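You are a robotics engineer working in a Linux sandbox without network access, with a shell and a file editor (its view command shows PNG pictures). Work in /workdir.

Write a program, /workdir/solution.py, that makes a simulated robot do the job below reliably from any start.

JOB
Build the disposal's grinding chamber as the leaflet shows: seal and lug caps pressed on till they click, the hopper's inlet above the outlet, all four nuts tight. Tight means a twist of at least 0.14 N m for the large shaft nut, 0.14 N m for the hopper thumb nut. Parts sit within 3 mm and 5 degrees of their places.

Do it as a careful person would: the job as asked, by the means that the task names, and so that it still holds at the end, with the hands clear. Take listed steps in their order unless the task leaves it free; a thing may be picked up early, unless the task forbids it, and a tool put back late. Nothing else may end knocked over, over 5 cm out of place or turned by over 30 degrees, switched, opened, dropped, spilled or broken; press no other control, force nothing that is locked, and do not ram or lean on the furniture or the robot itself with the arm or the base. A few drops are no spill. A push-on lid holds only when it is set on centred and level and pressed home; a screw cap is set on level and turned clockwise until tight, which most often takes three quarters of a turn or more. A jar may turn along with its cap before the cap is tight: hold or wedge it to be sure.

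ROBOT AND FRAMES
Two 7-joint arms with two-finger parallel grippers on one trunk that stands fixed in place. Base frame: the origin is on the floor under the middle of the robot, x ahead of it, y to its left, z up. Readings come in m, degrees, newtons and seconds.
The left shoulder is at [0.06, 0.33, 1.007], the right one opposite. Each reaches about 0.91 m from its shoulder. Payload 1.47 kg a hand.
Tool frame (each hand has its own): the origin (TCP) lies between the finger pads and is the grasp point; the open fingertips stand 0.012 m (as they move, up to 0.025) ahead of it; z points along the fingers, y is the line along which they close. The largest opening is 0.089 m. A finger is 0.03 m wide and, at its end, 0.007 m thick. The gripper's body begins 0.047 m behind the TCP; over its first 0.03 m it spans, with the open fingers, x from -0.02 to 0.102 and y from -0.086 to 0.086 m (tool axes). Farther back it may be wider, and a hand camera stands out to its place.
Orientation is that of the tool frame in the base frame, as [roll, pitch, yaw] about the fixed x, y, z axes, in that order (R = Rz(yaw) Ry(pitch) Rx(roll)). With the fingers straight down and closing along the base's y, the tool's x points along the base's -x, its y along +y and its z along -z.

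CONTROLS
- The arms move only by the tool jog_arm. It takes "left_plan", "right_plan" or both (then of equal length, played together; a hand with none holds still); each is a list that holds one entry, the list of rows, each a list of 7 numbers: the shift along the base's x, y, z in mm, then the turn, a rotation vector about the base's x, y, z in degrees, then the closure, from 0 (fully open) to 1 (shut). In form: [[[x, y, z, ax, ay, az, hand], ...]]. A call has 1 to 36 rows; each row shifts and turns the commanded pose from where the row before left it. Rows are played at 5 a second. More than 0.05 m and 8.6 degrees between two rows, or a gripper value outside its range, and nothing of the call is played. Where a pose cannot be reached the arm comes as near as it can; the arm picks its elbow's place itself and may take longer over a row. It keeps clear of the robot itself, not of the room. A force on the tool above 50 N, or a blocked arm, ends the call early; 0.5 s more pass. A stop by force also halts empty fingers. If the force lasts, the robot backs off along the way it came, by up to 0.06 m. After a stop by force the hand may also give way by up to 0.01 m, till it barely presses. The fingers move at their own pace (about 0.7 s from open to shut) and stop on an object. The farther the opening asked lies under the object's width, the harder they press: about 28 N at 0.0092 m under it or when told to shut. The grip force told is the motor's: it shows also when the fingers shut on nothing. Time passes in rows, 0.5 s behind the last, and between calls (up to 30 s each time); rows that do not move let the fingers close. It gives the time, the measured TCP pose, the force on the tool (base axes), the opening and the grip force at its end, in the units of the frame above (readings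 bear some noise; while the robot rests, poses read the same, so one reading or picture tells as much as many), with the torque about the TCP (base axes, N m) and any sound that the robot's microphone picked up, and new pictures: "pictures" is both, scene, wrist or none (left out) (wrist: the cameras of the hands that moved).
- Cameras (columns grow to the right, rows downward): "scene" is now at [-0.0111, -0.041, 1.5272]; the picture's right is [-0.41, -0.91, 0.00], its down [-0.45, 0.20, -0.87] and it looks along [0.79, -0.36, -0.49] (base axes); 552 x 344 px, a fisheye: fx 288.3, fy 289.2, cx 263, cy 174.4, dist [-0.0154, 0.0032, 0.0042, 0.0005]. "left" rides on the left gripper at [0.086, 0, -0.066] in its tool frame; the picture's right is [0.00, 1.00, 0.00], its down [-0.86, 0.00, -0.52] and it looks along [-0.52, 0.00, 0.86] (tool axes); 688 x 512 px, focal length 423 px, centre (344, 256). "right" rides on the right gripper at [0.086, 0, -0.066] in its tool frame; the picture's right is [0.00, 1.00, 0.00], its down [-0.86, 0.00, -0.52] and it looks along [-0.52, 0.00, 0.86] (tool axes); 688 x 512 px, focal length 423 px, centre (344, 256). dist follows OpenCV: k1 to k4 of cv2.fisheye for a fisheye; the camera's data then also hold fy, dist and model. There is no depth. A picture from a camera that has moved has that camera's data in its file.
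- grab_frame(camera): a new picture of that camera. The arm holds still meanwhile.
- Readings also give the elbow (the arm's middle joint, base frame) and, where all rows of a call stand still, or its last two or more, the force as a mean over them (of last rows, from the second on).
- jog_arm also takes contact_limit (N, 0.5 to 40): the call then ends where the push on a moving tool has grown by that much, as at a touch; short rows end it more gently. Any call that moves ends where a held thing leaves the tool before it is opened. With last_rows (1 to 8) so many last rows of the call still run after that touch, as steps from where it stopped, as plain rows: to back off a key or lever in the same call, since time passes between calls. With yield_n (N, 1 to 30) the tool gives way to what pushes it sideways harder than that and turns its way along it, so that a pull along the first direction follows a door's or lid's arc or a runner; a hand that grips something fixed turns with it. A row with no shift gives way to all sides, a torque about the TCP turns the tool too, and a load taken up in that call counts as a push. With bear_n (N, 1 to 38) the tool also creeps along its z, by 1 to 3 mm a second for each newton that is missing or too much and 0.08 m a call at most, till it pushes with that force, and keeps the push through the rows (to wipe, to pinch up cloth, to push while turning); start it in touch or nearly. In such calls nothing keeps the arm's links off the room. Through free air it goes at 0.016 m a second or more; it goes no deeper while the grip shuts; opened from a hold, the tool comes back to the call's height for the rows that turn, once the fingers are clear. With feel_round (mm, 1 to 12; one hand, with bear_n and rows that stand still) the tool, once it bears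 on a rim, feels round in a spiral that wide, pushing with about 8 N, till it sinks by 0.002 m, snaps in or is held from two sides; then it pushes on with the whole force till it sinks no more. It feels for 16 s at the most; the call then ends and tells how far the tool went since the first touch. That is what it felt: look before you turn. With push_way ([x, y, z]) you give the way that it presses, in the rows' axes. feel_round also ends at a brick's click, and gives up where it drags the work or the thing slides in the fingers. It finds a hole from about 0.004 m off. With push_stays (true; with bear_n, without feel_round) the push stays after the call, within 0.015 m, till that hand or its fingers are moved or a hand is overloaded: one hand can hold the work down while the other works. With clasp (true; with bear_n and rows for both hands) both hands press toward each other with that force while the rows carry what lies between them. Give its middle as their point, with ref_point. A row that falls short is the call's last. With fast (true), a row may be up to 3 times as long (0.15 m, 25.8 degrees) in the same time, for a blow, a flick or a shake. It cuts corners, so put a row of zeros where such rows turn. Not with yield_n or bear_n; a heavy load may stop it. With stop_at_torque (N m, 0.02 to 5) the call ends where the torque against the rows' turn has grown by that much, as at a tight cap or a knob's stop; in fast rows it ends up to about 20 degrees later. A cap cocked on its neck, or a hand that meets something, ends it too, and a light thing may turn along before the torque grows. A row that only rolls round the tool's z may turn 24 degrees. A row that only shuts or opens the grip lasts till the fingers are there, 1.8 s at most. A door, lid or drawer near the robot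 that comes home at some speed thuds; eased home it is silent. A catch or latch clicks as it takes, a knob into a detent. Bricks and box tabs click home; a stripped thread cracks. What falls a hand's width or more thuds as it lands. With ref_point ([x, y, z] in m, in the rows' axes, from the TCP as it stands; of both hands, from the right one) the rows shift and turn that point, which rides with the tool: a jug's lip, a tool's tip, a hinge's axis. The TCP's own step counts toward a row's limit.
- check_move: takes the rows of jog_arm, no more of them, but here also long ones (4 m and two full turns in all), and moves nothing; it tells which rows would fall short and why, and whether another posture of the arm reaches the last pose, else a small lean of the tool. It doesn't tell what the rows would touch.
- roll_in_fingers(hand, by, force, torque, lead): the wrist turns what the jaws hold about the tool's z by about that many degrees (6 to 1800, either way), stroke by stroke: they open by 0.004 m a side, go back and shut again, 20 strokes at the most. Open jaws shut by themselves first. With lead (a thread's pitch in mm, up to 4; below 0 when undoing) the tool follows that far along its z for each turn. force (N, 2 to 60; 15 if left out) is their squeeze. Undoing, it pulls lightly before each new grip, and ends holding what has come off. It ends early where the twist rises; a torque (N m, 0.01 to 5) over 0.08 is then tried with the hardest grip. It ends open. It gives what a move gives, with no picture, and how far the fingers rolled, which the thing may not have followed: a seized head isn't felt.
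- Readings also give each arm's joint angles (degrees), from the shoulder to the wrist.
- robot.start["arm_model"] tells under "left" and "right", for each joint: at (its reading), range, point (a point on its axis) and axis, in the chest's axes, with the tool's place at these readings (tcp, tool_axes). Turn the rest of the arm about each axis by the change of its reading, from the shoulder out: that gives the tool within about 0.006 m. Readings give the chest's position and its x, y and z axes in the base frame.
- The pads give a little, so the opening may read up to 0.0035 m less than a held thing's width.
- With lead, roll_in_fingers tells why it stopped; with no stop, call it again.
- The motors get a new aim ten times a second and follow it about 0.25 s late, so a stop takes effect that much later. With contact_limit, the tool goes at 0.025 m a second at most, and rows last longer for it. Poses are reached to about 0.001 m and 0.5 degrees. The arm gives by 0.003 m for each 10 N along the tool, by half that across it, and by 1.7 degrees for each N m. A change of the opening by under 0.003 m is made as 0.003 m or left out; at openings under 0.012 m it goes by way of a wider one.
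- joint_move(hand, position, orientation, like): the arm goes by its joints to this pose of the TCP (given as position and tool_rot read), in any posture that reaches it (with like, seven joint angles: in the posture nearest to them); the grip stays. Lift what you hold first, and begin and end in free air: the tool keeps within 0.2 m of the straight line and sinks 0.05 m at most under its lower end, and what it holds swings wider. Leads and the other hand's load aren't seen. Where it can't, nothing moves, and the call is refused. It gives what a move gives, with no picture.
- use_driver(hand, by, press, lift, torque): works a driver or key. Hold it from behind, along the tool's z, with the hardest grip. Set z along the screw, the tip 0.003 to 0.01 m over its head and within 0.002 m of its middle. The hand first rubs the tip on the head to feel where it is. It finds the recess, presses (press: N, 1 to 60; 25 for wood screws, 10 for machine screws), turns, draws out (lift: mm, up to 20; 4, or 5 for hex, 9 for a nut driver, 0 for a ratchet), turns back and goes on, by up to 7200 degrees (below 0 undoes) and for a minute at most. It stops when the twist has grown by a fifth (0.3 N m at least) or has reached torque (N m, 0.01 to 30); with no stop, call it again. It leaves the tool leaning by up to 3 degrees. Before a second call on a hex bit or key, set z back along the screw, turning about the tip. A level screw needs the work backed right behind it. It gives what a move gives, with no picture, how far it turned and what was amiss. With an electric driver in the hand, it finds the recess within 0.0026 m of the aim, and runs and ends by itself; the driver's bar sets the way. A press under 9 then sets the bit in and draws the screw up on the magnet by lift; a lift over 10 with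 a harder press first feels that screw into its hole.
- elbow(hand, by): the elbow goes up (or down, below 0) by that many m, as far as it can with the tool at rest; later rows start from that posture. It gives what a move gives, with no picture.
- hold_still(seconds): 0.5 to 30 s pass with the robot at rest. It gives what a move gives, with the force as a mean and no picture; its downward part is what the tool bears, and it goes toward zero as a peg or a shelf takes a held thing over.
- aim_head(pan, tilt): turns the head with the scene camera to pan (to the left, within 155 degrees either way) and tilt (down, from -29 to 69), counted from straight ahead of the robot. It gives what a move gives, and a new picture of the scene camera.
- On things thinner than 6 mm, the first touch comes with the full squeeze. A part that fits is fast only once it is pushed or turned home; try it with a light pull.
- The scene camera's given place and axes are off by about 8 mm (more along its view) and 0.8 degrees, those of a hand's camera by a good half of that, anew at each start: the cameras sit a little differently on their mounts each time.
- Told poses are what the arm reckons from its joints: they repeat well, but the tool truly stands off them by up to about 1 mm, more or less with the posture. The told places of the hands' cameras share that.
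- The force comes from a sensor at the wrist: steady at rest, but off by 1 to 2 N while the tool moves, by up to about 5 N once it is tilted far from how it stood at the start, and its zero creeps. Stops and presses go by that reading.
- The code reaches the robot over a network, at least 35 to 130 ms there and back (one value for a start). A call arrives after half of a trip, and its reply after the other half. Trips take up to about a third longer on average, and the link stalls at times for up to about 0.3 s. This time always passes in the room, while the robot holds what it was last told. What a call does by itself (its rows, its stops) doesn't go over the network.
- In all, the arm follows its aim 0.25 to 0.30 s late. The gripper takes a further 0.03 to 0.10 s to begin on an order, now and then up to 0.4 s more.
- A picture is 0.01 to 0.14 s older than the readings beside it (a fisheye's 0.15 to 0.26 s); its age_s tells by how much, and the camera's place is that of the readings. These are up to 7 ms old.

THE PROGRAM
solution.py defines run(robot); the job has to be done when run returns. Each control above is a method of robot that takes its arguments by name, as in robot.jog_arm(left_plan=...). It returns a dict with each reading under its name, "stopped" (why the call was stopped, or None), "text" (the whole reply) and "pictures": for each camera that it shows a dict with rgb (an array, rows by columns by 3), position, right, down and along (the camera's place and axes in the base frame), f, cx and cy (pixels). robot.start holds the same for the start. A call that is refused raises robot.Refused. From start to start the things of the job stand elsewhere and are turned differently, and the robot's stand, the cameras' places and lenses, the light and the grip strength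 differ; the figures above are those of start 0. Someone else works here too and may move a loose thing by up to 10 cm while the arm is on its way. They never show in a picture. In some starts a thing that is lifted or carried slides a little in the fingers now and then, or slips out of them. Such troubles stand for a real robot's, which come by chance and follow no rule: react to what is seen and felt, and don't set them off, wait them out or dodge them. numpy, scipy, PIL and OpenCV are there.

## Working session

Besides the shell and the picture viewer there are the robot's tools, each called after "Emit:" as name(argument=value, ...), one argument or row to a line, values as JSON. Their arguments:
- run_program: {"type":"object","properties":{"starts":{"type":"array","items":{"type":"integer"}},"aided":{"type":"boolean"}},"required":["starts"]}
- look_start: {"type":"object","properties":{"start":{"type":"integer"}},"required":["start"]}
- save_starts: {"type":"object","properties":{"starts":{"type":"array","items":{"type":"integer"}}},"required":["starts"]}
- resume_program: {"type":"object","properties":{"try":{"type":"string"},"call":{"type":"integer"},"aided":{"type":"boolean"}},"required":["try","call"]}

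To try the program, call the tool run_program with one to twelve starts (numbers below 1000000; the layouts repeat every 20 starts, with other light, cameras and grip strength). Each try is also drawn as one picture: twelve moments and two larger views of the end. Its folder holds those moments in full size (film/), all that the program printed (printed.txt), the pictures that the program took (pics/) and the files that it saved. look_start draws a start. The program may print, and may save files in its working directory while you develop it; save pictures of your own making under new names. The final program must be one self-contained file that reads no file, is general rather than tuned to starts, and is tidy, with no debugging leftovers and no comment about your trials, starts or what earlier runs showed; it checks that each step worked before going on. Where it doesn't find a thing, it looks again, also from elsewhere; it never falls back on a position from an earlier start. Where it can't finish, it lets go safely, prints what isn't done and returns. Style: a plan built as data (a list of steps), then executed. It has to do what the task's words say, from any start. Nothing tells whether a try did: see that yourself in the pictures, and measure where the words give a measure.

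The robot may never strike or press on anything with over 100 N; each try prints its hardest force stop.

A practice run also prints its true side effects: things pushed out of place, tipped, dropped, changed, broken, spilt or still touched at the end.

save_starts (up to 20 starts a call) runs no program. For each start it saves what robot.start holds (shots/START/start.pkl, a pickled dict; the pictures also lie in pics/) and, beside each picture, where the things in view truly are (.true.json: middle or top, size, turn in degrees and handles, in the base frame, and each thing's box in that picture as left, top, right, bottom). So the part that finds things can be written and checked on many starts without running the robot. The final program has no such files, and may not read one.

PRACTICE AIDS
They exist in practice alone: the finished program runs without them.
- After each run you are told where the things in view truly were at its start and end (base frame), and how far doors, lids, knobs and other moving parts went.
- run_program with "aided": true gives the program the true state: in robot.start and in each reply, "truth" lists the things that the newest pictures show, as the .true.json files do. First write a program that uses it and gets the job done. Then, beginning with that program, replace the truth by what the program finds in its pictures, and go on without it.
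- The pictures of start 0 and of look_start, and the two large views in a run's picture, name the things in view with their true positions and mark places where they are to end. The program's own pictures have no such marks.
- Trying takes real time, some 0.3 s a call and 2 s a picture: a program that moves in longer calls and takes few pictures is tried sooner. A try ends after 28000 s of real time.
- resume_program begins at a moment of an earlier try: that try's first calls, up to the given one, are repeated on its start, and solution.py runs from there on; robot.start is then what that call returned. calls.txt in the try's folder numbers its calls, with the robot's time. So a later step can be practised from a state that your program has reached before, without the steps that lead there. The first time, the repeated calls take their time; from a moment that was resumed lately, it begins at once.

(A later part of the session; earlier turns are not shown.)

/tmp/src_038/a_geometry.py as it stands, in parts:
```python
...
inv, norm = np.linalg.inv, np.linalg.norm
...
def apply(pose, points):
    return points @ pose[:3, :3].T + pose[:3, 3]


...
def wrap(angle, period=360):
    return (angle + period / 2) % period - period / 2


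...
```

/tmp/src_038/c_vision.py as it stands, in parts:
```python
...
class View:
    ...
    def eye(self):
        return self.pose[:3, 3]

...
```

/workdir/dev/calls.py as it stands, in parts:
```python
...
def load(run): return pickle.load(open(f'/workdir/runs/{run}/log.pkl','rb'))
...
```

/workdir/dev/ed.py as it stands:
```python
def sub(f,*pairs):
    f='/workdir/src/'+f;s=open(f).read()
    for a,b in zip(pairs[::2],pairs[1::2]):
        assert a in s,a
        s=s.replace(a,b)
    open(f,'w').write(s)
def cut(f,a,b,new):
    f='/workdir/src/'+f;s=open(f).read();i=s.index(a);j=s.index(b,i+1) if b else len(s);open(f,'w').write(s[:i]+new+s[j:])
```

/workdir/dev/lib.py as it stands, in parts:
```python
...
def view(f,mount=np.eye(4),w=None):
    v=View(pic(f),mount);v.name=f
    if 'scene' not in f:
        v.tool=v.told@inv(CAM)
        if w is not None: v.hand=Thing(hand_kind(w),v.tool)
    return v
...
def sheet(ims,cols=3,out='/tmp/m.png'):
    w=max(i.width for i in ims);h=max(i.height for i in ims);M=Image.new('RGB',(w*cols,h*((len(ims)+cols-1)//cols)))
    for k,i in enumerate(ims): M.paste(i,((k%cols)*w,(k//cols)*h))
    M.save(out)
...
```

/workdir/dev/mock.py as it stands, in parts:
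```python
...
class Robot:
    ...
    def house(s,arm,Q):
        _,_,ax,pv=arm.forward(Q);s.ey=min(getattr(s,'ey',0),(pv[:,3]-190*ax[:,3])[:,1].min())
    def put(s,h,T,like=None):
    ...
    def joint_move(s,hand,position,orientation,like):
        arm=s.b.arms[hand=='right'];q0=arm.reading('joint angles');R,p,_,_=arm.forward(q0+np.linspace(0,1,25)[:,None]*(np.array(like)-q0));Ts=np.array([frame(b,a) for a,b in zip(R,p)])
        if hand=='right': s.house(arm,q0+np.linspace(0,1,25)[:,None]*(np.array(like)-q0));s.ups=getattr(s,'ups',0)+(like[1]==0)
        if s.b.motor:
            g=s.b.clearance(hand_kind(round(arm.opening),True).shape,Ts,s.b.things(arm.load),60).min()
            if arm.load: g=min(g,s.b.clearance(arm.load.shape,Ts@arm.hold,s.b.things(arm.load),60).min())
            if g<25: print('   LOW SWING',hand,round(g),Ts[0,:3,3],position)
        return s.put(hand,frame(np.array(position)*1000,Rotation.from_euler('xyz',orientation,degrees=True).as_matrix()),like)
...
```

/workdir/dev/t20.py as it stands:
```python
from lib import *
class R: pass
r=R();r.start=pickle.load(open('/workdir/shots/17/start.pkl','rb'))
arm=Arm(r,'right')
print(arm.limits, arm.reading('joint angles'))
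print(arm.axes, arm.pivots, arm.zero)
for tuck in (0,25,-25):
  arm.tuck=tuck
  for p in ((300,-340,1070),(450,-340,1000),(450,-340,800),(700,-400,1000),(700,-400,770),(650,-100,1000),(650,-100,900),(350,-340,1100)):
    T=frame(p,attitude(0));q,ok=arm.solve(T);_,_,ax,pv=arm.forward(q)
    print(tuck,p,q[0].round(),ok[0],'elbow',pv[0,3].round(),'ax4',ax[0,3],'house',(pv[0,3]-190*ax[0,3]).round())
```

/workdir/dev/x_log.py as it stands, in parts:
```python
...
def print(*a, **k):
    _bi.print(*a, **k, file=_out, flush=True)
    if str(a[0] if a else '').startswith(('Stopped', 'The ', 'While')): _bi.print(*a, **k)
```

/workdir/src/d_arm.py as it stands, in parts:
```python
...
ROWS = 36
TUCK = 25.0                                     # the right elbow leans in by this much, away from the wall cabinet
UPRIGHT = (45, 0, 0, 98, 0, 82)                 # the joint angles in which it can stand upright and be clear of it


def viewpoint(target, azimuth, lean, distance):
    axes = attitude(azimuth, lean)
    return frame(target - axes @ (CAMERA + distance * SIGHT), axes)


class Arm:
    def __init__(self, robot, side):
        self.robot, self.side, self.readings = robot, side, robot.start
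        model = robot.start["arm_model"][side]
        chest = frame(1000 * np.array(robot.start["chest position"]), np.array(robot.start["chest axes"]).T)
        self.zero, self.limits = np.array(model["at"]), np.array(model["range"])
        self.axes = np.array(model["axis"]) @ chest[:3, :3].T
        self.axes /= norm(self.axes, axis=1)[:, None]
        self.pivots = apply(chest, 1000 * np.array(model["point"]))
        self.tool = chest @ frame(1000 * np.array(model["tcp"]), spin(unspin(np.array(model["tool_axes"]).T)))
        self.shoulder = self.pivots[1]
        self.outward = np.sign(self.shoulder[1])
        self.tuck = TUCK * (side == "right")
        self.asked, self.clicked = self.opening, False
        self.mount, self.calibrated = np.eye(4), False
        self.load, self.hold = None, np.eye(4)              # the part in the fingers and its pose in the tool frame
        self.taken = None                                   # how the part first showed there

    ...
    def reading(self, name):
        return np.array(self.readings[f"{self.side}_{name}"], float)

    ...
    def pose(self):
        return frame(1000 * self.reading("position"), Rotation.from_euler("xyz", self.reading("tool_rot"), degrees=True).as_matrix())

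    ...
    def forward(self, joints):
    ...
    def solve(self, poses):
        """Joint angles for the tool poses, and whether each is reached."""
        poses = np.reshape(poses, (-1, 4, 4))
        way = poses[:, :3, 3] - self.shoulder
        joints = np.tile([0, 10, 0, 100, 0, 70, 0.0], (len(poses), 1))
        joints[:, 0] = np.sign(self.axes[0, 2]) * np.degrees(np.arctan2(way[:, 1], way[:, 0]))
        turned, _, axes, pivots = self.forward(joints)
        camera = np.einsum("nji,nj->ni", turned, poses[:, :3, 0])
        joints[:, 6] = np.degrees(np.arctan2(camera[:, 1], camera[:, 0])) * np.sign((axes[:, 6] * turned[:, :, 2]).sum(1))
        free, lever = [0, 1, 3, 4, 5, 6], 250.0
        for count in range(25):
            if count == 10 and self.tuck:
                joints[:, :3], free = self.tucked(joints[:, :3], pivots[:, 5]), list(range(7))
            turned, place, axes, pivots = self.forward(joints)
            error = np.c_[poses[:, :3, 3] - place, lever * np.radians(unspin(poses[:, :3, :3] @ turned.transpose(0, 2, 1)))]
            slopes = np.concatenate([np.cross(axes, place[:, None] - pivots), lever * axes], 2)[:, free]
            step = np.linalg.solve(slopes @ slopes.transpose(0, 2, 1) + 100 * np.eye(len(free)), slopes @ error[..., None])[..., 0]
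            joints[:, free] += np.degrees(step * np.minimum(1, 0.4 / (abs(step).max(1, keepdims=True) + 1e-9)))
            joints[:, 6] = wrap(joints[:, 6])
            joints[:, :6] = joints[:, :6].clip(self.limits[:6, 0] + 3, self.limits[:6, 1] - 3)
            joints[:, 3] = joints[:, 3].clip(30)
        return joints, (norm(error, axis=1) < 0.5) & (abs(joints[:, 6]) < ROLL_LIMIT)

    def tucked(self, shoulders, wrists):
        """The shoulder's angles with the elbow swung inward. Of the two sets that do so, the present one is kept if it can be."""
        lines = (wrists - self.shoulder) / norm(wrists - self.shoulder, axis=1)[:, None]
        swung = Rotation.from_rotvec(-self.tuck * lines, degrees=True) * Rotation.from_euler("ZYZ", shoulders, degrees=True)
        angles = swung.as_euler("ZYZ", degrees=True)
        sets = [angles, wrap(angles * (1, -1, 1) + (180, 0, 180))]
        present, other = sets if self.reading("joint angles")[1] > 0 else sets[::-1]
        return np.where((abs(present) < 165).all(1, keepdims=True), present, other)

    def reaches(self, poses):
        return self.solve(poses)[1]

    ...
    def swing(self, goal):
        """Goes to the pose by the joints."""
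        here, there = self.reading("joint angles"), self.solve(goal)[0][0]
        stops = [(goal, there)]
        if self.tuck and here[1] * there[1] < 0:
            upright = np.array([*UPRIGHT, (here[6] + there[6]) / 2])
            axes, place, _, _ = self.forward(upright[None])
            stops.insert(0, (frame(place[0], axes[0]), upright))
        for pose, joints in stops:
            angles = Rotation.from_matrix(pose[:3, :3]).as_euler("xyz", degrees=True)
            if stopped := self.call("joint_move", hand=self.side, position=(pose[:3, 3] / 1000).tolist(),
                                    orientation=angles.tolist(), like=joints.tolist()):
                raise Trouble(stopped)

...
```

View /workdir/shots/17/pics/000_scene.png

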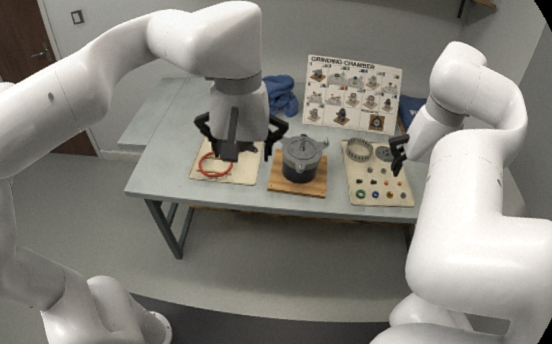

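```bash
cd /workdir/dev; export OMP_NUM_THREADS=1; python3 - <<'E'
s=open('mock.py').read()
s=s.replace("""        _,_,ax,pv=arm.forward(Q);s.ey=min(getattr(s,'ey',0),(pv[:,3]-190*ax[:,3])[:,1].min())""",
"""        _,_,ax,pv=arm.forward(Q);H=pv[:,3]-190*ax[:,3];y=np.where(H[:,2]>1230,H[:,1],0);i=y.argmin();s.ey=min(getattr(s,'ey',0),y[i])
        if y[i]<-505 and os.environ.get('H'): P('\\n  HOUSE',H[i].round(),Q[0].round(),Q[-1].round())""")
open('mock.py','w').write(s)
E
H=1 python3 mock.py 17 0; cat >> t20.py <<'E'
for q in ([13.7,-18.6,-3.9,107.2,25.7,83.4,3.6],[-1.6,24.4,-18.3,60.4,21.8,98.1,6.8]):
    _,p,ax,pv=arm.forward(np.array([q]));print(p.round(),pv[0].round().tolist(),(pv[0,3]-190*ax[0,3]).round())
E
python3 t20.py | tail -2
```

```text
== 17 [684. -34.] 86 [  44. -301.] [ 89. 268.] DRAW [-87. -24.   0.] 8.0;    LOW SWING right 13 [ 383.03 -259.49 1113.03] [0.6849710942638977, -0.03585833207114345, 0.9692689668936624]; seal:r0/0 spacer:r0/0 flywheel:r15/20 nut:r0/1 ~114 lug:r0/3 lug:r0/2 cap:r0/1 cap:r0/1 ring:r5/8 
  HOUSE [  41. -520. 1304.] [45.  0.  0. 98.  0. 82. 26.] [-23. -49.  13. 138.  10.  90. -15.]
gasket:l0/6 hopper:l20/26 hopper:l5/15 nut:r0/8 ~44 nut:r0/6 
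  HOUSE [ 270. -506. 1230.] [  6.  44. -21.  41.  15.  96.   4.] [  6.  44. -21.  41.  15.  96.   4.]

  HOUSE [ 270. -506. 1230.] [  6.  44. -21.  41.  15.  96.   4.] [ 39.  32. -33.  65.  16.  88.  37.]
~72 nut:r0/7 ~72 RETURN [86.9 23.5  0. ] 86.0;    lean right 85 11 14.0; 17 s elbow -520 ups 4

== 0 [ 666. -132.] -97 [  18. -281.] [ 15. 295.] DRAW [-40.   4.   0.] 8.0; seal:r0/0 spacer:r0/0 flywheel:r10/12 nut:r0/1 ~114 lug:r0/3 lug:r0/3 cap:r0/1 cap:r0/1 
  HOUSE [ 226. -517. 1257.] [  3.  38. -24.  94.  18.  52.  -5.] [  3.  38. -24.  94.  18.  52.  -5.]

  HOUSE [ 232. -521. 1249.] [  1.  39. -22.  95.  18.  50.  -5.] [  1.  39. -22.  95.  18.  50.  -5.]

  HOUSE [ 236. -524. 1244.] [  1.  40. -21.  95.  18.  49.  -5.] [  1.  40. -21.  95.  18.  49.  -5.]

  HOUSE [ 240. -527. 1238.] [ -0.  41. -20.  95.  18.  47.  -5.] [ -0.  41. -20.  95.  18.  47.  -5.]

  HOUSE [ 240. -527. 1238.] [ -0.  41. -20.  95.  18.  47.  -5.] [ -0.  41. -20.  95.  18.  47.  -5.]

  HOUSE [ 226. -517. 1257.] [  3.  38. -24.  94.  18.  52.  -5.] [  3.  38. -24.  94.  18.  52.  -5.]
ring:r0/1 
  HOUSE [  41. -520. 1304.] [ 45.   0.   0.  98.   0.  82. -20.] [-23. -49.  13. 138.  10.  90. -15.]
gasket:l0/7 hopper:l15/21    LOW SWING right -2 [ 300. -340. 1070.] [0.6881784045684393, -0.14776062807732188, 1.0439398690795425]; nut:r0/7 ~72 nut:r0/3 
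  HOUSE [ 227. -515. 1257.] [ 45.   0.   0.  98.   0.  82. -60.] [  3.  39. -25.  52.  16.  92.   6.]

  HOUSE [ 227. -515. 1257.] [  3.  39. -25.  52.  16.  92.   6.] [  3.  39. -25.  52.  16.  92.   6.]

  HOUSE [ 227. -515. 1257.] [  3.  39. -25.  52.  16.  92.   6.] [  3.  39. -25.  52.  16.  92.   6.]

  HOUSE [ 267. -508. 1231.] [  5.  44. -21.  83.  17.  57.   3.] [  5.  44. -21.  83.  17.  57.   3.]

  HOUSE [ 267. -508. 1231.] [  5.  44. -21.  83.  17.  57.   3.] [  5.  44. -21.  83.  17.  57.   3.]

  HOUSE [ 228. -516. 1256.] [  3.  39. -25.  51.  16.  92.   6.] [  3.  39. -25.  51.  16.  92.   6.]

  HOUSE [ 228. -516. 1256.] [  3.  39. -25.  51.  16.  92.   6.] [  51.   30.  -35.   68.   17.   87. -127.]
~68 nut:r0/5 
  HOUSE [ 195. -509. 1280.] [  6.  31. -28. 109.  20.  45.   5.] [  6.  31. -28. 109.  20.  45.   5.]

  HOUSE [ 200. -512. 1276.] [  5.  32. -26. 109.  20.  43.   6.] [  5.  32. -26. 109.  20.  43.   6.]

  HOUSE [ 206. -516. 1269.] [  3.  33. -24. 110.  20.  42.   6.] [  3.  33. -24. 110.  20.  42.   6.]

  HOUSE [ 206. -516. 1269.] [  3.  33. -24. 110.  20.  42.   6.] [  3.  33. -24. 110.  20.  42.   6.]
~72 RETURN [39.8 -3.6  0. ] -97.0;    lean right 55 1 19.0; 8 s elbow -527 ups 4
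[[ 443. -162. 1179.]] [[60.0, -330.0, 1007.0], [60.0, -330.0, 1007.0], [-31.0, -352.0, 1285.0], [18.0, -344.0, 1301.0], [354.0, -286.0, 1387.0], [354.0, -286.0, 1387.0], [434.0, -232.0, 1311.0]] [  51. -531. 1297.]
[[ 629. -402. 1126.]] [[60.0, -330.0, 1007.0], [60.0, -330.0, 1007.0], [181.0, -333.0, 1274.0], [226.0, -351.0, 1253.0], [546.0, -441.0, 1367.0], [546.0, -441.0, 1367.0], [623.0, -438.0, 1271.0]] [ 167. -530. 1278.]
```

```bash
cd /workdir/runs; ls | tail -20; ls 038_start117 038_start117/film; cat ../dev/x_log.py; cat ../dev/build.py
```

```text
035_start69
035_start70
035_start71
036_start69
037_start69
038_start101
038_start104
038_start106
038_start109
038_start112
038_start113
038_start114
038_start115
038_start116
038_start117
038_start118
038_start119
039_start117
040_start117
041_start117
038_start117:
calls.txt
film
film.png
log.pkl
out.txt
pics
printed.txt
solution.py

038_start117/film:
00_0s.png
01_42s.png
02_113s.png
03_174s.png
04_250s.png
05_351s.png
06_543s.png
07_755s.png
08_929s.png
09_1091s.png
10_1367s.png
11_1596s.png
import pickle as _pk, traceback as _tb
_LOG, _B = [], []
def _state(b): return dict(things=[(t.kind.name, t.pose.copy(), any(t is a.load for a in b.arms), t in b.fitted) for t in b.things()], mounts=[(a.mount.copy(), a.calibrated) for a in b.arms], home=b.home)
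class _Logged:
    def __init__(s, r): s.r = r; s.start = r.start; s.Refused = r.Refused; s.n = 0; _LOG.append(dict(name='start', n=0, reply=s.slim(r.start)))
    def slim(s, o): return {**o, 'pictures': {k: {a: b for a, b in p.items() if a != 'rgb'} for k, p in (o.get('pictures') or {}).items()}}
    def __getattr__(s, name):
        def f(**k):
            s.n += 1
            e = dict(name=name, n=s.n, args=k); _LOG.append(e)
            o = getattr(s.r, name)(**k); e['reply'] = s.slim(o)
            if name == 'grab_frame' and _B:
                b = _B[0]; arm = b.arms[k['camera'] == 'right']
                e['state'] = dict(_state(b), mount=arm.mount.copy(), hold=arm.hold.copy(), tool=arm.pose, opening=arm.opening, where=[f.name for f in _tb.extract_stack()[-6:-2]])
            return o
        return f
_RESUME = None
_init = Builder.__init__
def _i(s, r):
    _init(s, r); _B[:] = [s]
    if _RESUME:
        s.main = s.arms[1]
        K = {k.name: k for k in globals().values() if isinstance(k, Kind)}
        for n, p, _, fitted in _RESUME['things']:
            t = Thing(K[n], np.array(p))
            if t.kind is MOTOR: s.motor = t
            else: (s.fitted if fitted else s.loose if t.kind.grip else s.trays).append(t)
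        for a, (m, c) in zip(s.arms, _RESUME['mounts']): a.mount, a.calibrated = np.array(m), c
        s.home = None if _RESUME['home'] is None else np.array(_RESUME['home'])
Builder.__init__ = _i
_carry = Builder.carry_out
def _c(b, step):
    k = [s is step for s in PLAN].index(True)
    if _RESUME and k < _RESUME['step']: return
    _LOG.append(dict(name='step', n=b.robot.n, step=k, saved=_state(b)))
    print(f'#{k}@{b.robot.n}', end=' ')
    _carry(b, step)
Builder.carry_out = _c
_run = run
def run(robot):
    try: _run(_Logged(robot))
    finally: _pk.dump(_LOG, open('log.pkl', 'wb'))
import builtins as _bi
_out = open('out.txt', 'w')
def print(*a, **k):
    _bi.print(*a, **k, file=_out, flush=True)
    if str(a[0] if a else '').startswith(('Stopped', 'The ', 'While')): _bi.print(*a, **k)
import sys,glob
src=''.join(open(f).read() for f in sorted(glob.glob('/workdir/src/[a-z]_*.py')))
if len(sys.argv)==1: src=''.join(l for l in src.splitlines(True) if not l.rstrip().endswith('# dbg'))
for f in sys.argv[1:]: src+='\n'+open(f).read()
compile(src,'solution.py','exec')
open('/workdir/solution.py','w').write(src.rstrip()+'\n')
```

```bash
cd /workdir/dev; cat > /workdir/solution.py <<'E'
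def run(robot):
    for pan, tilt in ((-50, 0), (-90, 0), (-90, 25), (-130, 10)):
        robot.aim_head(pan=pan, tilt=tilt)
E

```

```text
(no output)
```

Emit:
run_program(
  starts=[17],
)

```text
start 17: the program ran to its end; ended at 6 s after 4 calls; force stops 0; side effects: none; picture: runs/042_start17/film.png
truly, at the start (base frame, m): compact disposal motor middle [0.683, -0.034, 0.825], turned 86.0 degrees; shaft spacer middle [0.61, -0.312, 0.749], turned -87.0 degrees; flywheel middle [0.832, -0.395, 0.754], turned -87.0 degrees; swivel lug middle [0.665, -0.257, 0.748], turned -87.0 degrees; swivel lug middle [0.668, -0.313, 0.748], turned -87.0 degrees; grind ring middle [0.822, -0.273, 0.762], turned -87.0 degrees; body gasket middle [0.684, 0.271, 0.756], turned -91.0 degrees; hopper middle [0.836, 0.216, 0.796], turned -91.0 degrees; shaft seal middle [0.607, -0.256, 0.748], turned -87.0 degrees; large shaft nut middle [0.612, -0.368, 0.75], turned -87.0 degrees; lug cap middle [0.67, -0.366, 0.749], turned -87.0 degrees; lug cap middle [0.673, -0.422, 0.749], turned -87.0 degrees; hopper thumb nut middle [0.615, -0.424, 0.75], turned -87.0 degrees; hopper thumb nut middle [0.726, -0.307, 0.75], turned -87.0 degrees; hopper thumb nut middle [0.728, -0.363, 0.75], turned -87.0 degrees
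truly, at the end (base frame, m): compact disposal motor middle [0.683, -0.034, 0.825], turned 86.0 degrees; shaft spacer middle [0.61, -0.312, 0.749], turned -87.0 degrees; flywheel middle [0.832, -0.395, 0.754], turned -87.0 degrees; swivel lug middle [0.665, -0.257, 0.748], turned -87.0 degrees; swivel lug middle [0.668, -0.313, 0.748], turned -87.0 degrees; grind ring middle [0.822, -0.273, 0.762], turned -87.0 degrees; body gasket middle [0.684, 0.271, 0.756], turned -91.0 degrees; hopper middle [0.836, 0.216, 0.796], turned -91.0 degrees; shaft seal middle [0.607, -0.256, 0.748], turned -87.0 degrees; large shaft nut middle [0.612, -0.368, 0.75], turned -87.0 degrees; lug cap middle [0.67, -0.366, 0.749], turned -87.0 degrees; lug cap middle [0.673, -0.422, 0.749], turned -87.0 degrees; hopper thumb nut middle [0.615, -0.424, 0.75], turned -87.0 degrees; hopper thumb nut middle [0.726, -0.307, 0.75], turned -87.0 degrees; hopper thumb nut middle [0.728, -0.363, 0.75], turned -87.0 degrees
```

```bash
cd /workdir/dev; ls ../runs/042_start17/pics; python3 - <<'E'
from lib import *
ims=[Image.open(f) for f in sorted(glob.glob('/workdir/runs/042_start17/pics/00[1-4]*scene.png'))]
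sheet(ims,2)
E
```

```text
000_left.json
000_left.png
000_right.json
000_right.png
000_scene.json
000_scene.png
001_scene.json
001_scene.png
002_scene.json
002_scene.png
003_scene.json
003_scene.png
004_scene.json
004_scene.png
```

View /tmp/m.png

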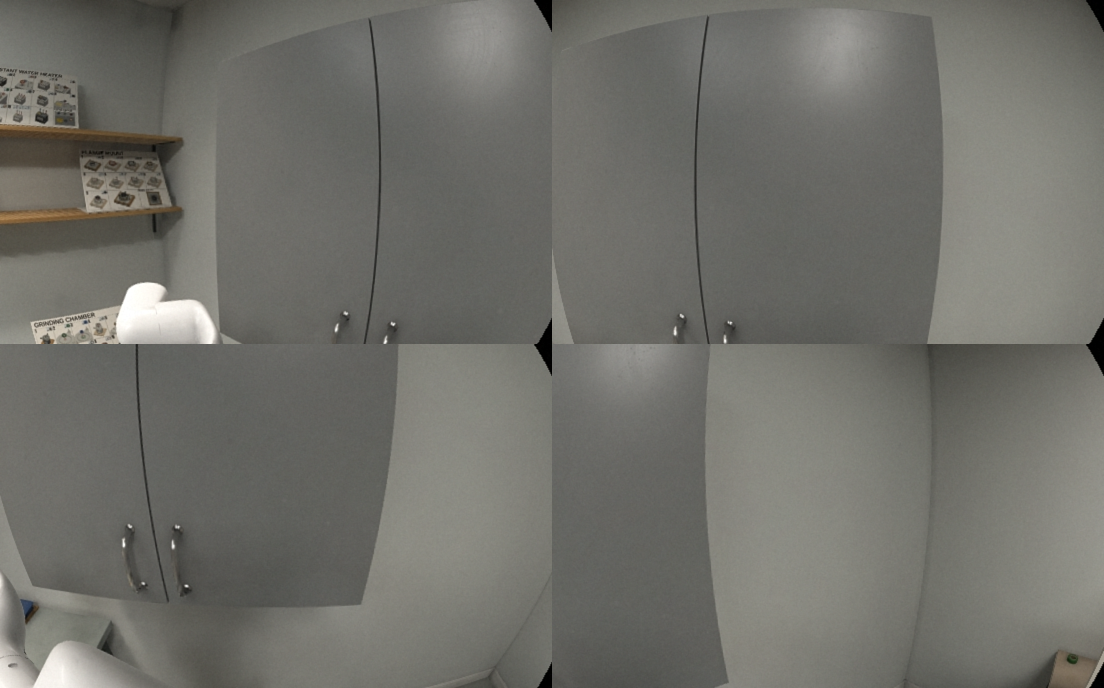

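```bash
cd /workdir/dev; python3 - <<'E'
from lib import *
def ray(v,uv):
    p=np.array([[uv]],float);K=np.array([[v.focal[0],0,v.centre[0]],[0,v.focal[1],v.centre[1]],[0,0,1]])
    u=cv2.fisheye.undistortPoints(p,K,np.array(v.fisheye))[0,0];return v.pose[:3,:3]@np.r_[u,1]
V=[view(f'/workdir/runs/042_start17/pics/00{i}_scene.png') for i in (1,2,3,4)]
for v in V: print(v.eye)
for y0 in (-480,-530,-560,-600):
    v=V[2];out=[]
    for uv in ((361,260),(168,257),(35,242),(129,183),(142,242),(177,184),(185,245)):
        d=ray(v,uv);out.append((v.eye+d*(y0-v.eye[1])/d[1]).round())
    v=V[1];d=ray(v,(932-552,17));out.append((v.eye+d*(y0-v.eye[1])/d[1]).round())
    print(y0,*out)
def tri(L):
    A=np.zeros((3,3));b=np.zeros(3)
    for v,uv in L:
        d=ray(v,uv);d/=norm(d);M=np.eye(3)-np.outer(d,d);A+=M;b+=M@v.eye
    return np.linalg.solve(A,b)
print(tri([(V[0],(345,316)),(V[1],(682-552,318)),(V[2],(130,183))]))
E
```

```text
[ -37.5  -77.  1580. ]
[-102.1 -100.5 1580. ]
[-102.1 -101.6 1535.2]
[-168.4  -79.1 1562.2]
-480 [-283. -480. 1184.] [  69. -480. 1193.] [ 409. -480. 1190.] [ 110. -480. 1343.] [ 113. -480. 1224.] [  28. -480. 1342.] [  31. -480. 1223.] [-288. -480. 1827.]
-530 [-307. -530. 1138.] [  92. -530. 1148.] [ 477. -530. 1145.] [ 138. -530. 1317.] [ 142. -530. 1183.] [  45. -530. 1316.] [  49. -530. 1182.] [-312. -530. 1859.]
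-560 [-322. -560. 1110.] [ 105. -560. 1120.] [ 517. -560. 1117.] [ 155. -560. 1302.] [ 159. -560. 1159.] [  55. -560. 1301.] [  60. -560. 1158.] [-327. -560. 1879.]
-600 [-341. -600. 1073.] [ 123. -600. 1084.] [ 571. -600. 1081.] [ 178. -600. 1282.] [ 182. -600. 1126.] [  69. -600. 1280.] [  74. -600. 1125.] [-346. -600. 1905.]
[ 174.7  -601.48 1280.94]
```

```bash
cd /workdir/dev; export OMP_NUM_THREADS=1; python3 - <<'E'
from ed import sub
sub('d_arm.py','UPRIGHT = (45, 0, 0, 98, 0, 82) ','UPRIGHT = (0, 0, 45, 98, 0, 82) ','(abs(present) < 165)','(abs(present) < 120)')
s=open('mock.py').read()
s=s.replace("y=np.where(H[:,2]>1230,H[:,1],0)","y=np.where(H[:,2]>1100,H[:,1],0)").replace("if g<25: print('   LOW SWING',hand,round(g),Ts[0,:3,3],position)","if g<20: print('   LOW SWING',hand,round(g),Ts[0,:3,3].round(),Ts[-1,:3,3].round())")
open('mock.py','w').write(s)
E
python3 mock.py 0 1 2 3 4 5 6 7 8 9 10 11 12 13 14 15 17 18 19 2>&1 | grep -v '^$' | sed -e 's/seal:r0\/0 spacer:r0\/0//' -e 's/lug:r0\/. //g' -e 's/cap:r0\/. //g'
```

```text
== 0 [ 666. -132.] -97 [  18. -281.] [ 15. 295.] DRAW [-40.   4.   0.] 8.0;  flywheel:r10/12 nut:r0/1 ~114 ring:r0/1 gasket:l0/7 hopper:l15/21 nut:r0/7 ~72 nut:r0/3 ~68 nut:r0/5 ~72 RETURN [39.8 -3.6  0. ] -97.0;    lean right 55 1 19.0;    LOW SWING right 19 [ 570. -202. 1044.] [ 398.    9. 1082.]; 10 s elbow -539 ups 4
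== 1 [446. -23.] -93 [ -40. -287.] [ 18. 289.]     LOW SWING right 18 [446. -23. 980.] [ 288. -281.  980.]; flywheel:r0/2 nut:r0/1 ~114 ring:r0/1 gasket:l0/6 hopper:l0/6 nut:r0/7 ~72 nut:r0/2    LOW SWING right 18 [ 404.   59. 1044.] [ 398.    9. 1082.]; ~68 nut:r0/6 ~56 10 s elbow -546 ups 5
== 2 [672.   6.] -89 [   8. -306.] [ 33. 257.] DRAW [-86. -51.  -0.] 8.0;  flywheel:r5/7 nut:r0/1 ~114 ring:r0/2 gasket:l0/6 hopper:l5/11 nut:r0/1 ~68 nut:r0/5 ~68 nut:r0/7 ~72 RETURN [86.2 50.8  0. ] -89.0;    lean right 61 8 3.0;    LOW SWING right 19 [ 541. -125. 1044.] [ 398.    8. 1082.]; 11 s elbow -560 ups 6
== 3 [678. -68.] -95 [  13. -286.] [ 50. 278.] DRAW [-68. -15.   0.] 8.0;  flywheel:r10/12 nut:r0/1 ~114 ring:r0/2 gasket:l0/6 hopper:l10/16 nut:r0/4 ~72 nut:r0/8 ~72 nut:r0/3 ~68 RETURN [68.4 14.9  0. ] -95.0;    lean right 85 10 14.0;    LOW SWING right 19 [ 556. -158. 1044.] [ 398.    8. 1082.]; 9 s elbow -519 ups 4
== 4 [674. -76.] 103 [  54. -289.] [ 74. 274.] DRAW [-44.  -9.   0.] 8.0;  flywheel:r15/19 nut:r0/1 ~114 ring:r10/12 gasket:l0/7 hopper:l15/21 hopper:l10/19 nut:r0/6 ~20 nut:r0/6 ~72 nut:r0/3 ~68 RETURN [44.1  9.   0. ] 103.0;    lean right 85 10 14.0;    CLOSE GLIDE right -3 [552.34 -99.63 821.7 ] [ 602.5   -76.16 1068.98]; 23 s elbow -571 ups 4
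== 5 [ 618. -118.] -8 [  68. -293.] [ 91. 271.]  flywheel:r10/11 nut:r0/1 ~114 ring:r0/1 gasket:l0/7 hopper:l20/36 nut:r0/6 ~72 nut:r0/9 ~36 nut:r0/1 ~68 9 s elbow -540 ups 3
== 6 [ 518. -473.] -54 [-177. -202.] [246. 154.]  flywheel:r0/0 nut:r0/1 ~114    LOW SWING right 5 [ 398.    8. 1082.] [ 242. -693.  983.]; ring:r0/1 gasket:r0/7 hopper:r10/21 nut:r0/7 ~72 nut:r0/6    LOW SWING right -2 [ 398.    8. 1082.] [ 322. -693. 1044.];    LOW SWING right -2 [ 322. -693. 1047.] [ 398.    8. 1082.]; ~24    LOW SWING right 17 [ 398.    8. 1082.] [ 527. -564. 1044.]; nut:r0/4    LOW SWING right 17 [ 527. -564. 1044.] [ 398.    8. 1082.];    LOW SWING right 19 [ 398.    8. 1082.] [ 527. -564. 1047.]; ~72    LOW SWING right 17 [ 527. -564. 1044.] [ 398.    8. 1082.]; 7 s elbow -570 ups 16
== 7 [ 612. -136.] 9 [  83. -280.] [ 76. 285.]  flywheel:r10/16 nut:r0/1 ~114 ring:r0/1 gasket:l0/7 hopper:l20/37 nut:r0/5 ~72 nut:r0/4 ~56 nut:r0/7 ~72 7 s elbow -548 ups 3
== 8 [453.  -6.] -92 [ -22. -321.] [ -8. 270.]  flywheel:r0/2 nut:r0/1 ~114 ring:r0/1 gasket:l0/6 hopper:l0/6 nut:r0/0 ~68 nut:r0/9    LOW SWING right 19 [ 409.   75. 1044.] [ 398.    8. 1082.]; ~72 nut:r0/6 ~52 7 s elbow -547 ups 7
== 9 [ 732. -107.] -85 [ -10. -320.] [  4. 264.] DRAW [-113.  -19.    0.] 8.0;  flywheel:r20/23 nut:r0/1 ~114 ring:r0/3 gasket:l0/7 hopper:l15/21 nut:r0/3 ~72 nut:r0/6 ~68 nut:r0/2 ~68 RETURN [113.4  19.3   0. ] -85.0;    lean right 85 11 14.0;    LOW SWING right 18 [ 579. -210. 1044.] [ 399.    9. 1082.]; 9 s elbow -543 ups 5
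== 10 [687. -76.] -96 [  -7. -266.] [ 26. 278.] DRAW [-73. -15.   0.] 8.0;  flywheel:r5/7 nut:r0/1 ~114 ring:r0/2 gasket:l0/7 hopper:l10/16 nut:r0/4 ~72 nut:r0/8 ~72 nut:r0/3 ~68 RETURN [73.4 15.2  0. ] -96.0;    lean right 85 11 14.0;    LOW SWING right 19 [ 559. -165. 1044.] [ 398.    9. 1082.]; 11 s elbow -568 ups 4
== 11 [662. -14.] -107 [  18. -330.] [ 24. 270.] DRAW [-64. -12.   0.] 8.0;  flywheel:r5/6 nut:r0/1 ~114 ring:r0/1 gasket:l0/6 hopper:l0/5 nut:r0/3 ~72 nut:r0/7 ~72 nut:r0/3 ~48 RETURN [63.8 12.2  0. ] -107.0;    lean left 59 16 10.0; 12 s elbow -538 ups 4
== 12 [687. -79.] -12 [  30. -275.] [ 56. 295.] DRAW [-49. -10.   0.] 8.0;  flywheel:r15/19 nut:r0/1 ~114 ring:r0/2 gasket:l0/7 hopper:l20/34 nut:r0/8 ~72 nut:r0/8 ~28 nut:r0/4 ~72 RETURN [49.   9.9  0. ] -12.0;    lean right 85 11 14.0;    CLOSE GLIDE right -1 [ 564.5  -103.06  821.7 ] [ 615.01  -80.33 1068.98]; 9 s elbow -522 ups 5
== 13 [700. -21.] 17 [  19. -270.] [ 43. 286.] DRAW [-103.  -19.    0.] 8.0;  flywheel:r15/21 nut:r0/1 ~114 ring:r0/2 gasket:l0/6 hopper:l15/29 nut:r0/6 ~72 nut:r0/7 ~56 nut:r0/1 ~68 RETURN [103.3  18.7   0. ] 17.0;    lean right 85 1 16.0; 9 s elbow -533 ups 6
== 14 [716. -27.] -167 [ -58. -272.] [ -7. 284.] DRAW [-140.   -9.    0.] 8.0;  flywheel:r0/1 nut:r0/1 ~114 ring:r0/1 gasket:l0/6 hopper:l5/12 nut:r0/5 ~72 nut:r0/3 ~68 nut:r0/8 ~64 RETURN [139.7   9.5   0. ] -167.0;    lean right 57 2 18.0; 12 s elbow -514 ups 6
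== 15 [677. -61.] 8 [ -13. -278.] [  8. 266.] DRAW [-60.  -7.   0.] 8.0;  flywheel:r0/0 nut:r0/1 ~114 ring:r0/1 gasket:l0/6 hopper:l10/23 nut:r0/9 ~72 nut:r0/5 ~48 nut:r0/4 ~72 RETURN [59.6  7.1  0. ] 8.0;    lean left 59 16 9.0; 11 s elbow -534 ups 4
== 17 [684. -34.] 86 [  44. -301.] [ 89. 268.] DRAW [-87. -24.   0.] 8.0;  flywheel:r15/20 nut:r0/1 ~114 ring:r5/8 gasket:l0/6 hopper:l20/26 hopper:l5/15 nut:r0/8 ~44 nut:r0/6 ~72 nut:r0/7 ~72 RETURN [86.9 23.5  0. ] 86.0;    lean right 85 11 14.0; 18 s elbow -528 ups 6
== 18 [ 660. -132.] -90 [  21. -267.] [ 35. 278.] DRAW [-34.  -8.   0.] 8.0;  flywheel:r5/9 nut:r0/1 ~114 ring:r0/2 gasket:l0/8 hopper:l20/26 nut:r0/1 ~68 nut:r0/4 ~68 nut:r0/2 ~68 RETURN [34.1  7.7  0. ] -90.0;    lean right 71 9 1.0;    LOW SWING right 18 [ 579. -219. 1044.] [ 398.    8. 1082.]; 12 s elbow -549 ups 4
== 19 [ 632. -129.] -77 [ -14. -292.] [ 21. 293.] DRAW [-15.   1.   0.] 8.0;  flywheel:r0/1 nut:r0/1 ~114 ring:r0/2 gasket:l0/7 hopper:l15/22 nut:r0/5 ~72 nut:r0/6 ~68 nut:r0/8 ~72 16 s elbow -548 ups 4
```

```bash
cd /workdir/dev; export OMP_NUM_THREADS=1; sed -i "s/if y\[i\]<-505 and os.environ.get('H'): P('\\\\n  HOUSE',H\[i\].round(),Q\[0\].round(),Q\[-1\].round())/if y[i]<-float(os.environ.get('H',999)) and len(Q)>1: P('\\\\n  HOUSE',H[i].round(),i,Q[0].round(),Q[-1].round(),arm.forward(Q[[0,-1]])[1].round().tolist(),end='')/" mock.py; grep -n HOUSE mock.py; H=515 python3 mock.py 2 4 10 17 1 2>&1 | grep -E 'HOUSE|==' | cut -c1-190
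```

```text
23:        if y[i]<-float(os.environ.get('H',999)) and len(Q)>1: P('\n  HOUSE',H[i].round(),i,Q[0].round(),Q[-1].round(),arm.forward(Q[[0,-1]])[1].round().tolist(),end='')
== 2 [672.   6.] -89 [   8. -306.] [ 33. 257.] DRAW [-86. -51.  -0.] 8.0; seal:r0/0 spacer:r0/0 flywheel:r5/7 nut:r0/1 ~114 lug:r0/3 lug:r0/3 cap:r0/1 cap:r0/1 ring:r0/2 gasket:l0/6 hopper:l
  HOUSE [  83. -560. 1274.] 24 [ 0.  0. 45. 98.  0. 82. 44.] [ 38. -29.  -9. 165.   6. -17. -10.] [[398.0, 8.0, 1082.0], [460.0, -119.0, 1044.0]]12 s elbow -560 ups 6
== 4 [674. -76.] 103 [  54. -289.] [ 74. 274.] DRAW [-44.  -9.   0.] 8.0; 
  HOUSE [  52. -571. 1265.] 0 [  33.  -28.  -15.  126.   -7.   82. -159.] [   0.    0.   45.   98.    0.   82. -122.] [[389.0, -250.0, 1069.0], [398.0, 9.0, 1082.0]]seal:r0/0 spacer:r0/0 fly
  HOUSE [ 283. -531. 1193.] 24 [ 44.  34. -31.  73.  17.  78.   1.] [ -1.  52. -17.  43.  15.  72.  -6.] [[630.0, -85.0, 981.0], [798.0, -435.0, 984.0]]
  HOUSE [ 283. -533. 1190.] 0 [ -2.  52. -17.  41.  15.  73.  -6.] [ 62.  22. -45.  96.  17.  54.   0.] [[798.0, -435.0, 990.0], [625.0, -86.0, 990.0]]nut:r0/1 ~114 lug:r0/3 lug:r0/3 cap:r0/
== 10 [687. -76.] -96 [  -7. -266.] [ 26. 278.] DRAW [-73. -15.   0.] 8.0; 
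  HOUSE [  56. -568. 1268.] 0 [  33.  -28.  -15.  126.   -7.   81. -159.] [   0.    0.   45.   98.    0.   82. -122.] [[393.0, -246.0, 1064.0], [398.0, 8.0, 1082.0]]seal:r0/0 spacer:r0/0 fly
  HOUSE [ 293. -518. 1195.] 24 [ 49.  30. -35.  80.  17.  76.   4.] [  2.  52. -18.  39.  10.  87.  53.] [[613.0, -91.0, 981.0], [748.0, -403.0, 982.0]]
  HOUSE [ 294. -521. 1190.] 0 [  2.  53. -18.  37.  10.  89.  53.] [ 51.  30. -36.  79.  12.  76.  83.] [[748.0, -403.0, 988.0], [612.0, -89.0, 988.0]]nut:r0/1 ~114 lug:r0/4 lug:r0/3 cap:r0/
== 17 [684. -34.] 86 [  44. -301.] [ 89. 268.] DRAW [-87. -24.   0.] 8.0; seal:r0/0 spacer:r0/0 flywheel:r15/20 
  HOUSE [ 298. -526. 1179.] 24 [ 53.  30. -35.  79.  17.  76.   6.] [  0.  55. -16.  38.  17.  74. -13.] [[598.0, -58.0, 981.0], [807.0, -394.0, 984.0]]
  HOUSE [ 300. -528. 1175.] 0 [ -0.  55. -16.  35.  16.  76. -13.] [ 72.  21. -49.  99.  10.  54.  26.] [[807.0, -394.0, 990.0], [592.0, -57.0, 990.0]]nut:r0/1 ~114 lug:r0/3 lug:r0/2 cap:r0/
== 1 [446. -23.] -93 [ -40. -287.] [ 18. 289.] seal:r0/0 spacer:r0/0    LOW SWING right 18 [446. -23. 980.] [ 288. -281.  980.]; flywheel:r0/2 nut:r0/1 ~114 lug:r0/2 lug:r0/3 cap:r0/1 cap:r0
```

```bash
cd /workdir/dev; cat > env.py <<'E'
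from calls import *
import collections
class R: pass
def armof(L):
    r=R();r.start=L[0]['reply'];return Arm(r,'right')
def housing(run):
    L=[e for e in load(run) if 'reply' in e and 'right_elbow' in e['reply']]
    if 'arm_model' not in L[0]['reply']: return None
    arm=armof(L);Q=np.array([e['reply']['right_joint angles'] for e in L])
    Q=np.concatenate([Q[:1]]+[a+np.linspace(0,1,12)[:,None]*(b-a) for a,b in zip(Q,Q[1:]) if abs(b-a).max()>3])
    _,_,ax,pv=arm.forward(Q);return pv[:,3]-190*ax[:,3]
def worst(H):
    H=H[H[:,2]>1110];z=H[(H[:,0]>20)&(H[:,0]<200)];return H[H[:,1].argmin()].round(),z[z[:,1].argmin()].round()
if __name__=='__main__':
  E=collections.defaultdict(list)
  for r in sorted(glob.glob(f'/workdir/runs/{sys.argv[1]}*/log.pkl')):
    run=r.split('/')[-2];H=housing(run)
    if H is not None: E[int(run.split('start')[1])%20].append(H)
  for lay in sorted(E): print(lay,len(E[lay]),'start',E[lay][0][0].round(),*worst(np.concatenate(E[lay])))
E
python3 env.py '03[0-8]'
```

```text
0 6 start [ -85. -336. 1329.] [ 100. -528. 1296.] [ 100. -528. 1296.]
1 2 start [ -31. -386. 1343.] [ 167. -543. 1268.] [ 167. -543. 1268.]
2 1 start [  60. -524. 1302.] [  44. -527. 1300.] [  44. -527. 1300.]
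3 6 start [ -95. -315. 1324.] [  36. -528. 1298.] [  36. -528. 1298.]
4 2 start [ -11. -401. 1345.] [  42. -576. 1260.] [  42. -576. 1260.]
5 5 start [ -25. -428. 1336.] [ 119. -539. 1286.] [ 119. -539. 1286.]
6 5 start [-142. -205. 1268.] [ -12. -566. 1260.] [  76. -564. 1271.]
7 1 start [ -72. -352. 1334.] [ 233. -530. 1241.] [  50. -528. 1299.]
8 4 start [ -96. -322. 1324.] [ 123. -535. 1288.] [ 123. -535. 1288.]
9 4 start [ -65. -358. 1336.] [  42. -531. 1296.] [  42. -531. 1296.]
10 1 start [  49. -564. 1271.] [  49. -564. 1271.] [  49. -564. 1271.]
11 1 start [ -68. -285. 1333.] [  52. -528. 1299.] [  52. -528. 1299.]
12 2 start [ -93. -328. 1325.] [  43. -530. 1298.] [  43. -530. 1298.]
13 1 start [ -92. -284. 1323.] [  61. -531. 1298.] [  61. -531. 1298.]
14 1 start [ -71. -296. 1333.] [  68. -529. 1299.] [  68. -529. 1299.]
15 1 start [ -54. -371. 1339.] [ 187. -534. 1266.] [ 187. -534. 1266.]
16 1 start [ -34. -392. 1341.] [ 114. -532. 1292.] [ 114. -532. 1292.]
17 6 start [ -42. -332. 1345.] [  56. -532. 1297.] [  56. -532. 1297.]
18 3 start [ -28. -407. 1340.] [ 103. -538. 1289.] [ 103. -538. 1289.]
19 5 start [  -1. -420. 1343.] [  54. -611. 1220.] [  54. -611. 1220.]
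```

```bash
cd /workdir/dev; export OMP_NUM_THREADS=1; python3 - <<'E'
from ed import sub,cut
cut('d_arm.py','TUCK = 25.0','\n\ndef viewpoint','''ELBOW = np.array([52.5, -190.0, 293.0])         # the outer end of the right elbow, from the shoulder of the upright arm
ELBOW_ROOM = 155.0                              # how far it is to stand out at most, as a wall cabinet hangs beside it
UPRIGHT = (0, 0, 45, 98, 0, 82)                 # joint angles in which the arm stands upright within that room
''')
sub('d_arm.py','''        self.tuck = TUCK * (side == "right")
''','','if count == 10 and self.tuck:','if count == 10 and self.side == "right":',
'''class Arm:''','''def elbow_out(joints):
    return -Rotation.from_euler("ZYZ", joints[:, :3], degrees=True).apply(ELBOW)[:, 1]


class Arm:''',
'''        if self.tuck and here[1] * there[1] < 0:
''','''        out = elbow_out(np.linspace(here, there, 15))
        if self.side == "right" and out.max() > max(out[0], out[-1], ELBOW_ROOM) + 15:
''')
cut('d_arm.py','    def tucked','    def reaches','''    def tucked(self, angles, wrists):
        """The shoulder's angles with the elbow swung inward. Of the two sets that do so, the present one is kept if it can be."""
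        lines = (wrists - self.shoulder) / norm(wrists - self.shoulder, axis=1)[:, None]
        upper = Rotation.from_euler("ZYZ", angles, degrees=True)
        for _ in range(10):
            upper = Rotation.from_rotvec(-4 * lines * (upper.apply(ELBOW)[:, 1:2] < -ELBOW_ROOM), degrees=True) * upper
        angles = upper.as_euler("ZYZ", degrees=True)
        sets = [angles, wrap(angles * (1, -1, 1) + (180, 0, 180))]
        present, other = sets if self.reading("joint angles")[1] > 0 else sets[::-1]
        return np.where((abs(present) < (165, 180, 120)).all(1, keepdims=True), present, other)

''')
E
H=515 python3 mock.py 0 1 2 4 6 8 17 19 2>&1 | grep -v '^$' | sed -e 's/seal:r0\/0 spacer:r0\/0//' -e 's/lug:r0\/. //g' -e 's/cap:r0\/. //g' | cut -c1-330 | awk '/^==/{n=0} {if(n++<5 || /elbow/)print}'
```

```text
== 0 [ 666. -132.] -97 [  18. -281.] [ 15. 295.] DRAW [-40.   4.   0.] 8.0;  flywheel:r10/12 
  HOUSE [ 277. -516. 1215.] 24 [20. 26.  0. 81.  0. 74. -3.] [  2.  52. -26.  42.  14.  81.  39.] [[626.0, -128.0, 981.0], [759.0, -456.0, 983.0]]
  HOUSE [ 278. -518. 1212.] 0 [  2.  53. -25.  40.  13.  82.  39.] [ 24.  25.  -0.  80. -10.  75.  93.] [[759.0, -456.0, 989.0], [624.0, -125.0, 989.0]]nut:r0/1 ~114 ring:r0/1 gasket:l0/7 hopper:l15/21 nut:r0/7 ~72 nut:r0/2 ~68 nut:r0/5 ~60 RETURN [39.8 -3.6  0. ] -97.0;    lean right 59 9 14.0; 12 s elbow -528 ups 5
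== 1 [446. -23.] -93 [ -40. -287.] [ 18. 289.] seal:r0/0 
  HOUSE [   9. -523. 1298.] 6 [  5. -48.  15. 152.  12.  76.  13.] [ 39.   4.  -0. 110.  -0.  66.  -3.] [[289.0, -225.0, 982.0], [446.0, -23.0, 982.0]]spacer:r0/0 flywheel:r0/1 nut:r0/1 ~114 ring:r0/1 gasket:l0/6 hopper:l0/6 nut:r0/7 ~72 nut:r0/2 ~68 nut:r0/6 ~44 10 s elbow -523 ups 19
== 2 [672.   6.] -89 [   8. -306.] [ 33. 257.] DRAW [-86. -51.  -0.] 8.0;  flywheel:r5/7 nut:r0/1 ~114 ring:r0/1 gasket:l0/6 hopper:l5/11 nut:r0/1 ~68 nut:r0/4 ~68 nut:r0/7 ~60 RETURN [86.2 50.8  0. ] -89.0;    lean right 61 8 2.0; 
  HOUSE [  83. -560. 1274.] 24 [ 23.   8.   0.  94.  -0.  77. 109.] [ 38. -29.  -9. 165.   6. -17. -10.] [[541.0, -125.0, 1044.0], [460.0, -119.0, 1044.0]]10 s elbow -560 ups 4
== 4 [674. -76.] 103 [  54. -289.] [ 74. 274.] DRAW [-44.  -9.   0.] 8.0; 
  HOUSE [  52. -571. 1265.] 0 [  33.  -28.  -15.  126.   -7.   82. -159.] [ 22.  43.   0.  54.  -0.  82. -79.] [[389.0, -250.0, 1069.0], [674.0, -76.0, 968.0]] flywheel:r15/19 
  HOUSE [ 280. -519. 1208.] 24 [23. 30. -0. 73. -0. 76. -5.] [  1.  53. -24.  43.  21.  72.  -8.] [[630.0, -85.0, 981.0], [798.0, -435.0, 984.0]]
  HOUSE [ 281. -521. 1206.] 0 [  1.  53. -24.  41.  21.  74.  -8.] [24. 17. -0. 97. -4. 52. 13.] [[798.0, -435.0, 990.0], [625.0, -86.0, 990.0]]nut:r0/1 ~114 ring:r10/12 gasket:l0/7 hopper:l15/21 hopper:l10/19 nut:r0/8 ~32 nut:r0/6 ~72 nut:r0/2 ~68 RETURN [44.1  9.   0. ] 103.0;    lean right 59 3 16.0; 20 s elbow -571 ups 3
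== 6 [ 518. -473.] -54 [-177. -202.] [246. 154.]  flywheel:r0/0 
  HOUSE [ 100. -539. 1289.] 15 [ 0.  0. 45. 98.  0. 82. 19.] [-19.  21. -44.  94.  15.  71.  38.] [[398.0, 8.0, 1082.0], [371.0, -790.0, 981.0]]nut:r0/1 ~114 ring:r0/1 
  HOUSE [ 133. -525. 1292.] 16 [  0.   0.  45.  98.   0.  82. -39.] [  2.  22. -49.  94.  17.  72.   9.] [[398.0, 8.0, 1082.0], [496.0, -673.0, 983.0]]gasket:r0/7 hopper:r10/21 nut:r0/7 
  HOUSE [  63. -515. 1307.] 14 [  0.   0.  45.  98.   0.  82. -39.] [-47.  -7.   0. 112.  -0.  75.  12.] [[398.0, 8.0, 1082.0], [361.0, -653.0, 1044.0]]
  HOUSE [  63. -515. 1307.] 10 [-47.  -7.  -0. 112.  -0.  76.  12.] [  0.   0.  45.  98.   0.  82. -39.] [[361.0, -653.0, 1047.0], [398.0, 8.0, 1082.0]]~72 nut:r0/7 ~20 nut:r0/4 ~72 8 s elbow -555 ups 15
== 8 [453.  -6.] -92 [ -22. -321.] [ -8. 270.]  flywheel:r0/1 nut:r0/1 ~114 ring:r0/1 gasket:l0/6 hopper:l0/6 nut:r0/0 ~68 nut:r0/9 ~72 nut:r0/6 ~44 11 s elbow -503 ups 22
== 17 [684. -34.] 86 [  44. -301.] [ 89. 268.] DRAW [-87. -24.   0.] 8.0;  flywheel:r15/20 
  HOUSE [ 295. -515. 1195.] 24 [27. 26.  0. 80.  0. 74.  1.] [  3.  55. -23.  38.  23.  75. -15.] [[598.0, -58.0, 981.0], [807.0, -394.0, 984.0]]
  HOUSE [ 296. -518. 1191.] 0 [  2.  56. -23.  35.  22.  76. -14.] [ 30.  15.   0.  99. -10.  55.  39.] [[807.0, -394.0, 990.0], [592.0, -57.0, 990.0]]nut:r0/1 ~114 ring:r5/8 gasket:l0/6 hopper:l20/26 hopper:l5/15 nut:r0/8 ~56 nut:r0/6 ~72 nut:r0/7 ~72 RETURN [86.9 23.5  0. ] 86.0;    lean right 59 3 16.0; 20 s elbow -521 ups 4
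== 19 [ 632. -129.] -77 [ -14. -292.] [ 21. 293.] DRAW [-15.   1.   0.] 8.0;  flywheel:r0/2 
  HOUSE [ 251. -525. 1231.] 24 [20. 24.  0. 84. -0. 73.  7.] [ -1.  51. -30.  43.  23.  90.  40.] [[617.0, -128.0, 981.0], [716.0, -488.0, 981.0]]
  HOUSE [ 252. -528. 1228.] 0 [ -2.  51. -30.  41.  23.  91.  41.] [20. 24.  0. 83. -0. 74. 67.] [[716.0, -488.0, 987.0], [617.0, -128.0, 987.0]]nut:r0/1 ~114 ring:r0/2 gasket:l0/7 hopper:l15/22 nut:r0/5 ~72 nut:r0/4 ~68 nut:r0/8 ~72 11 s elbow -532 ups 5
```

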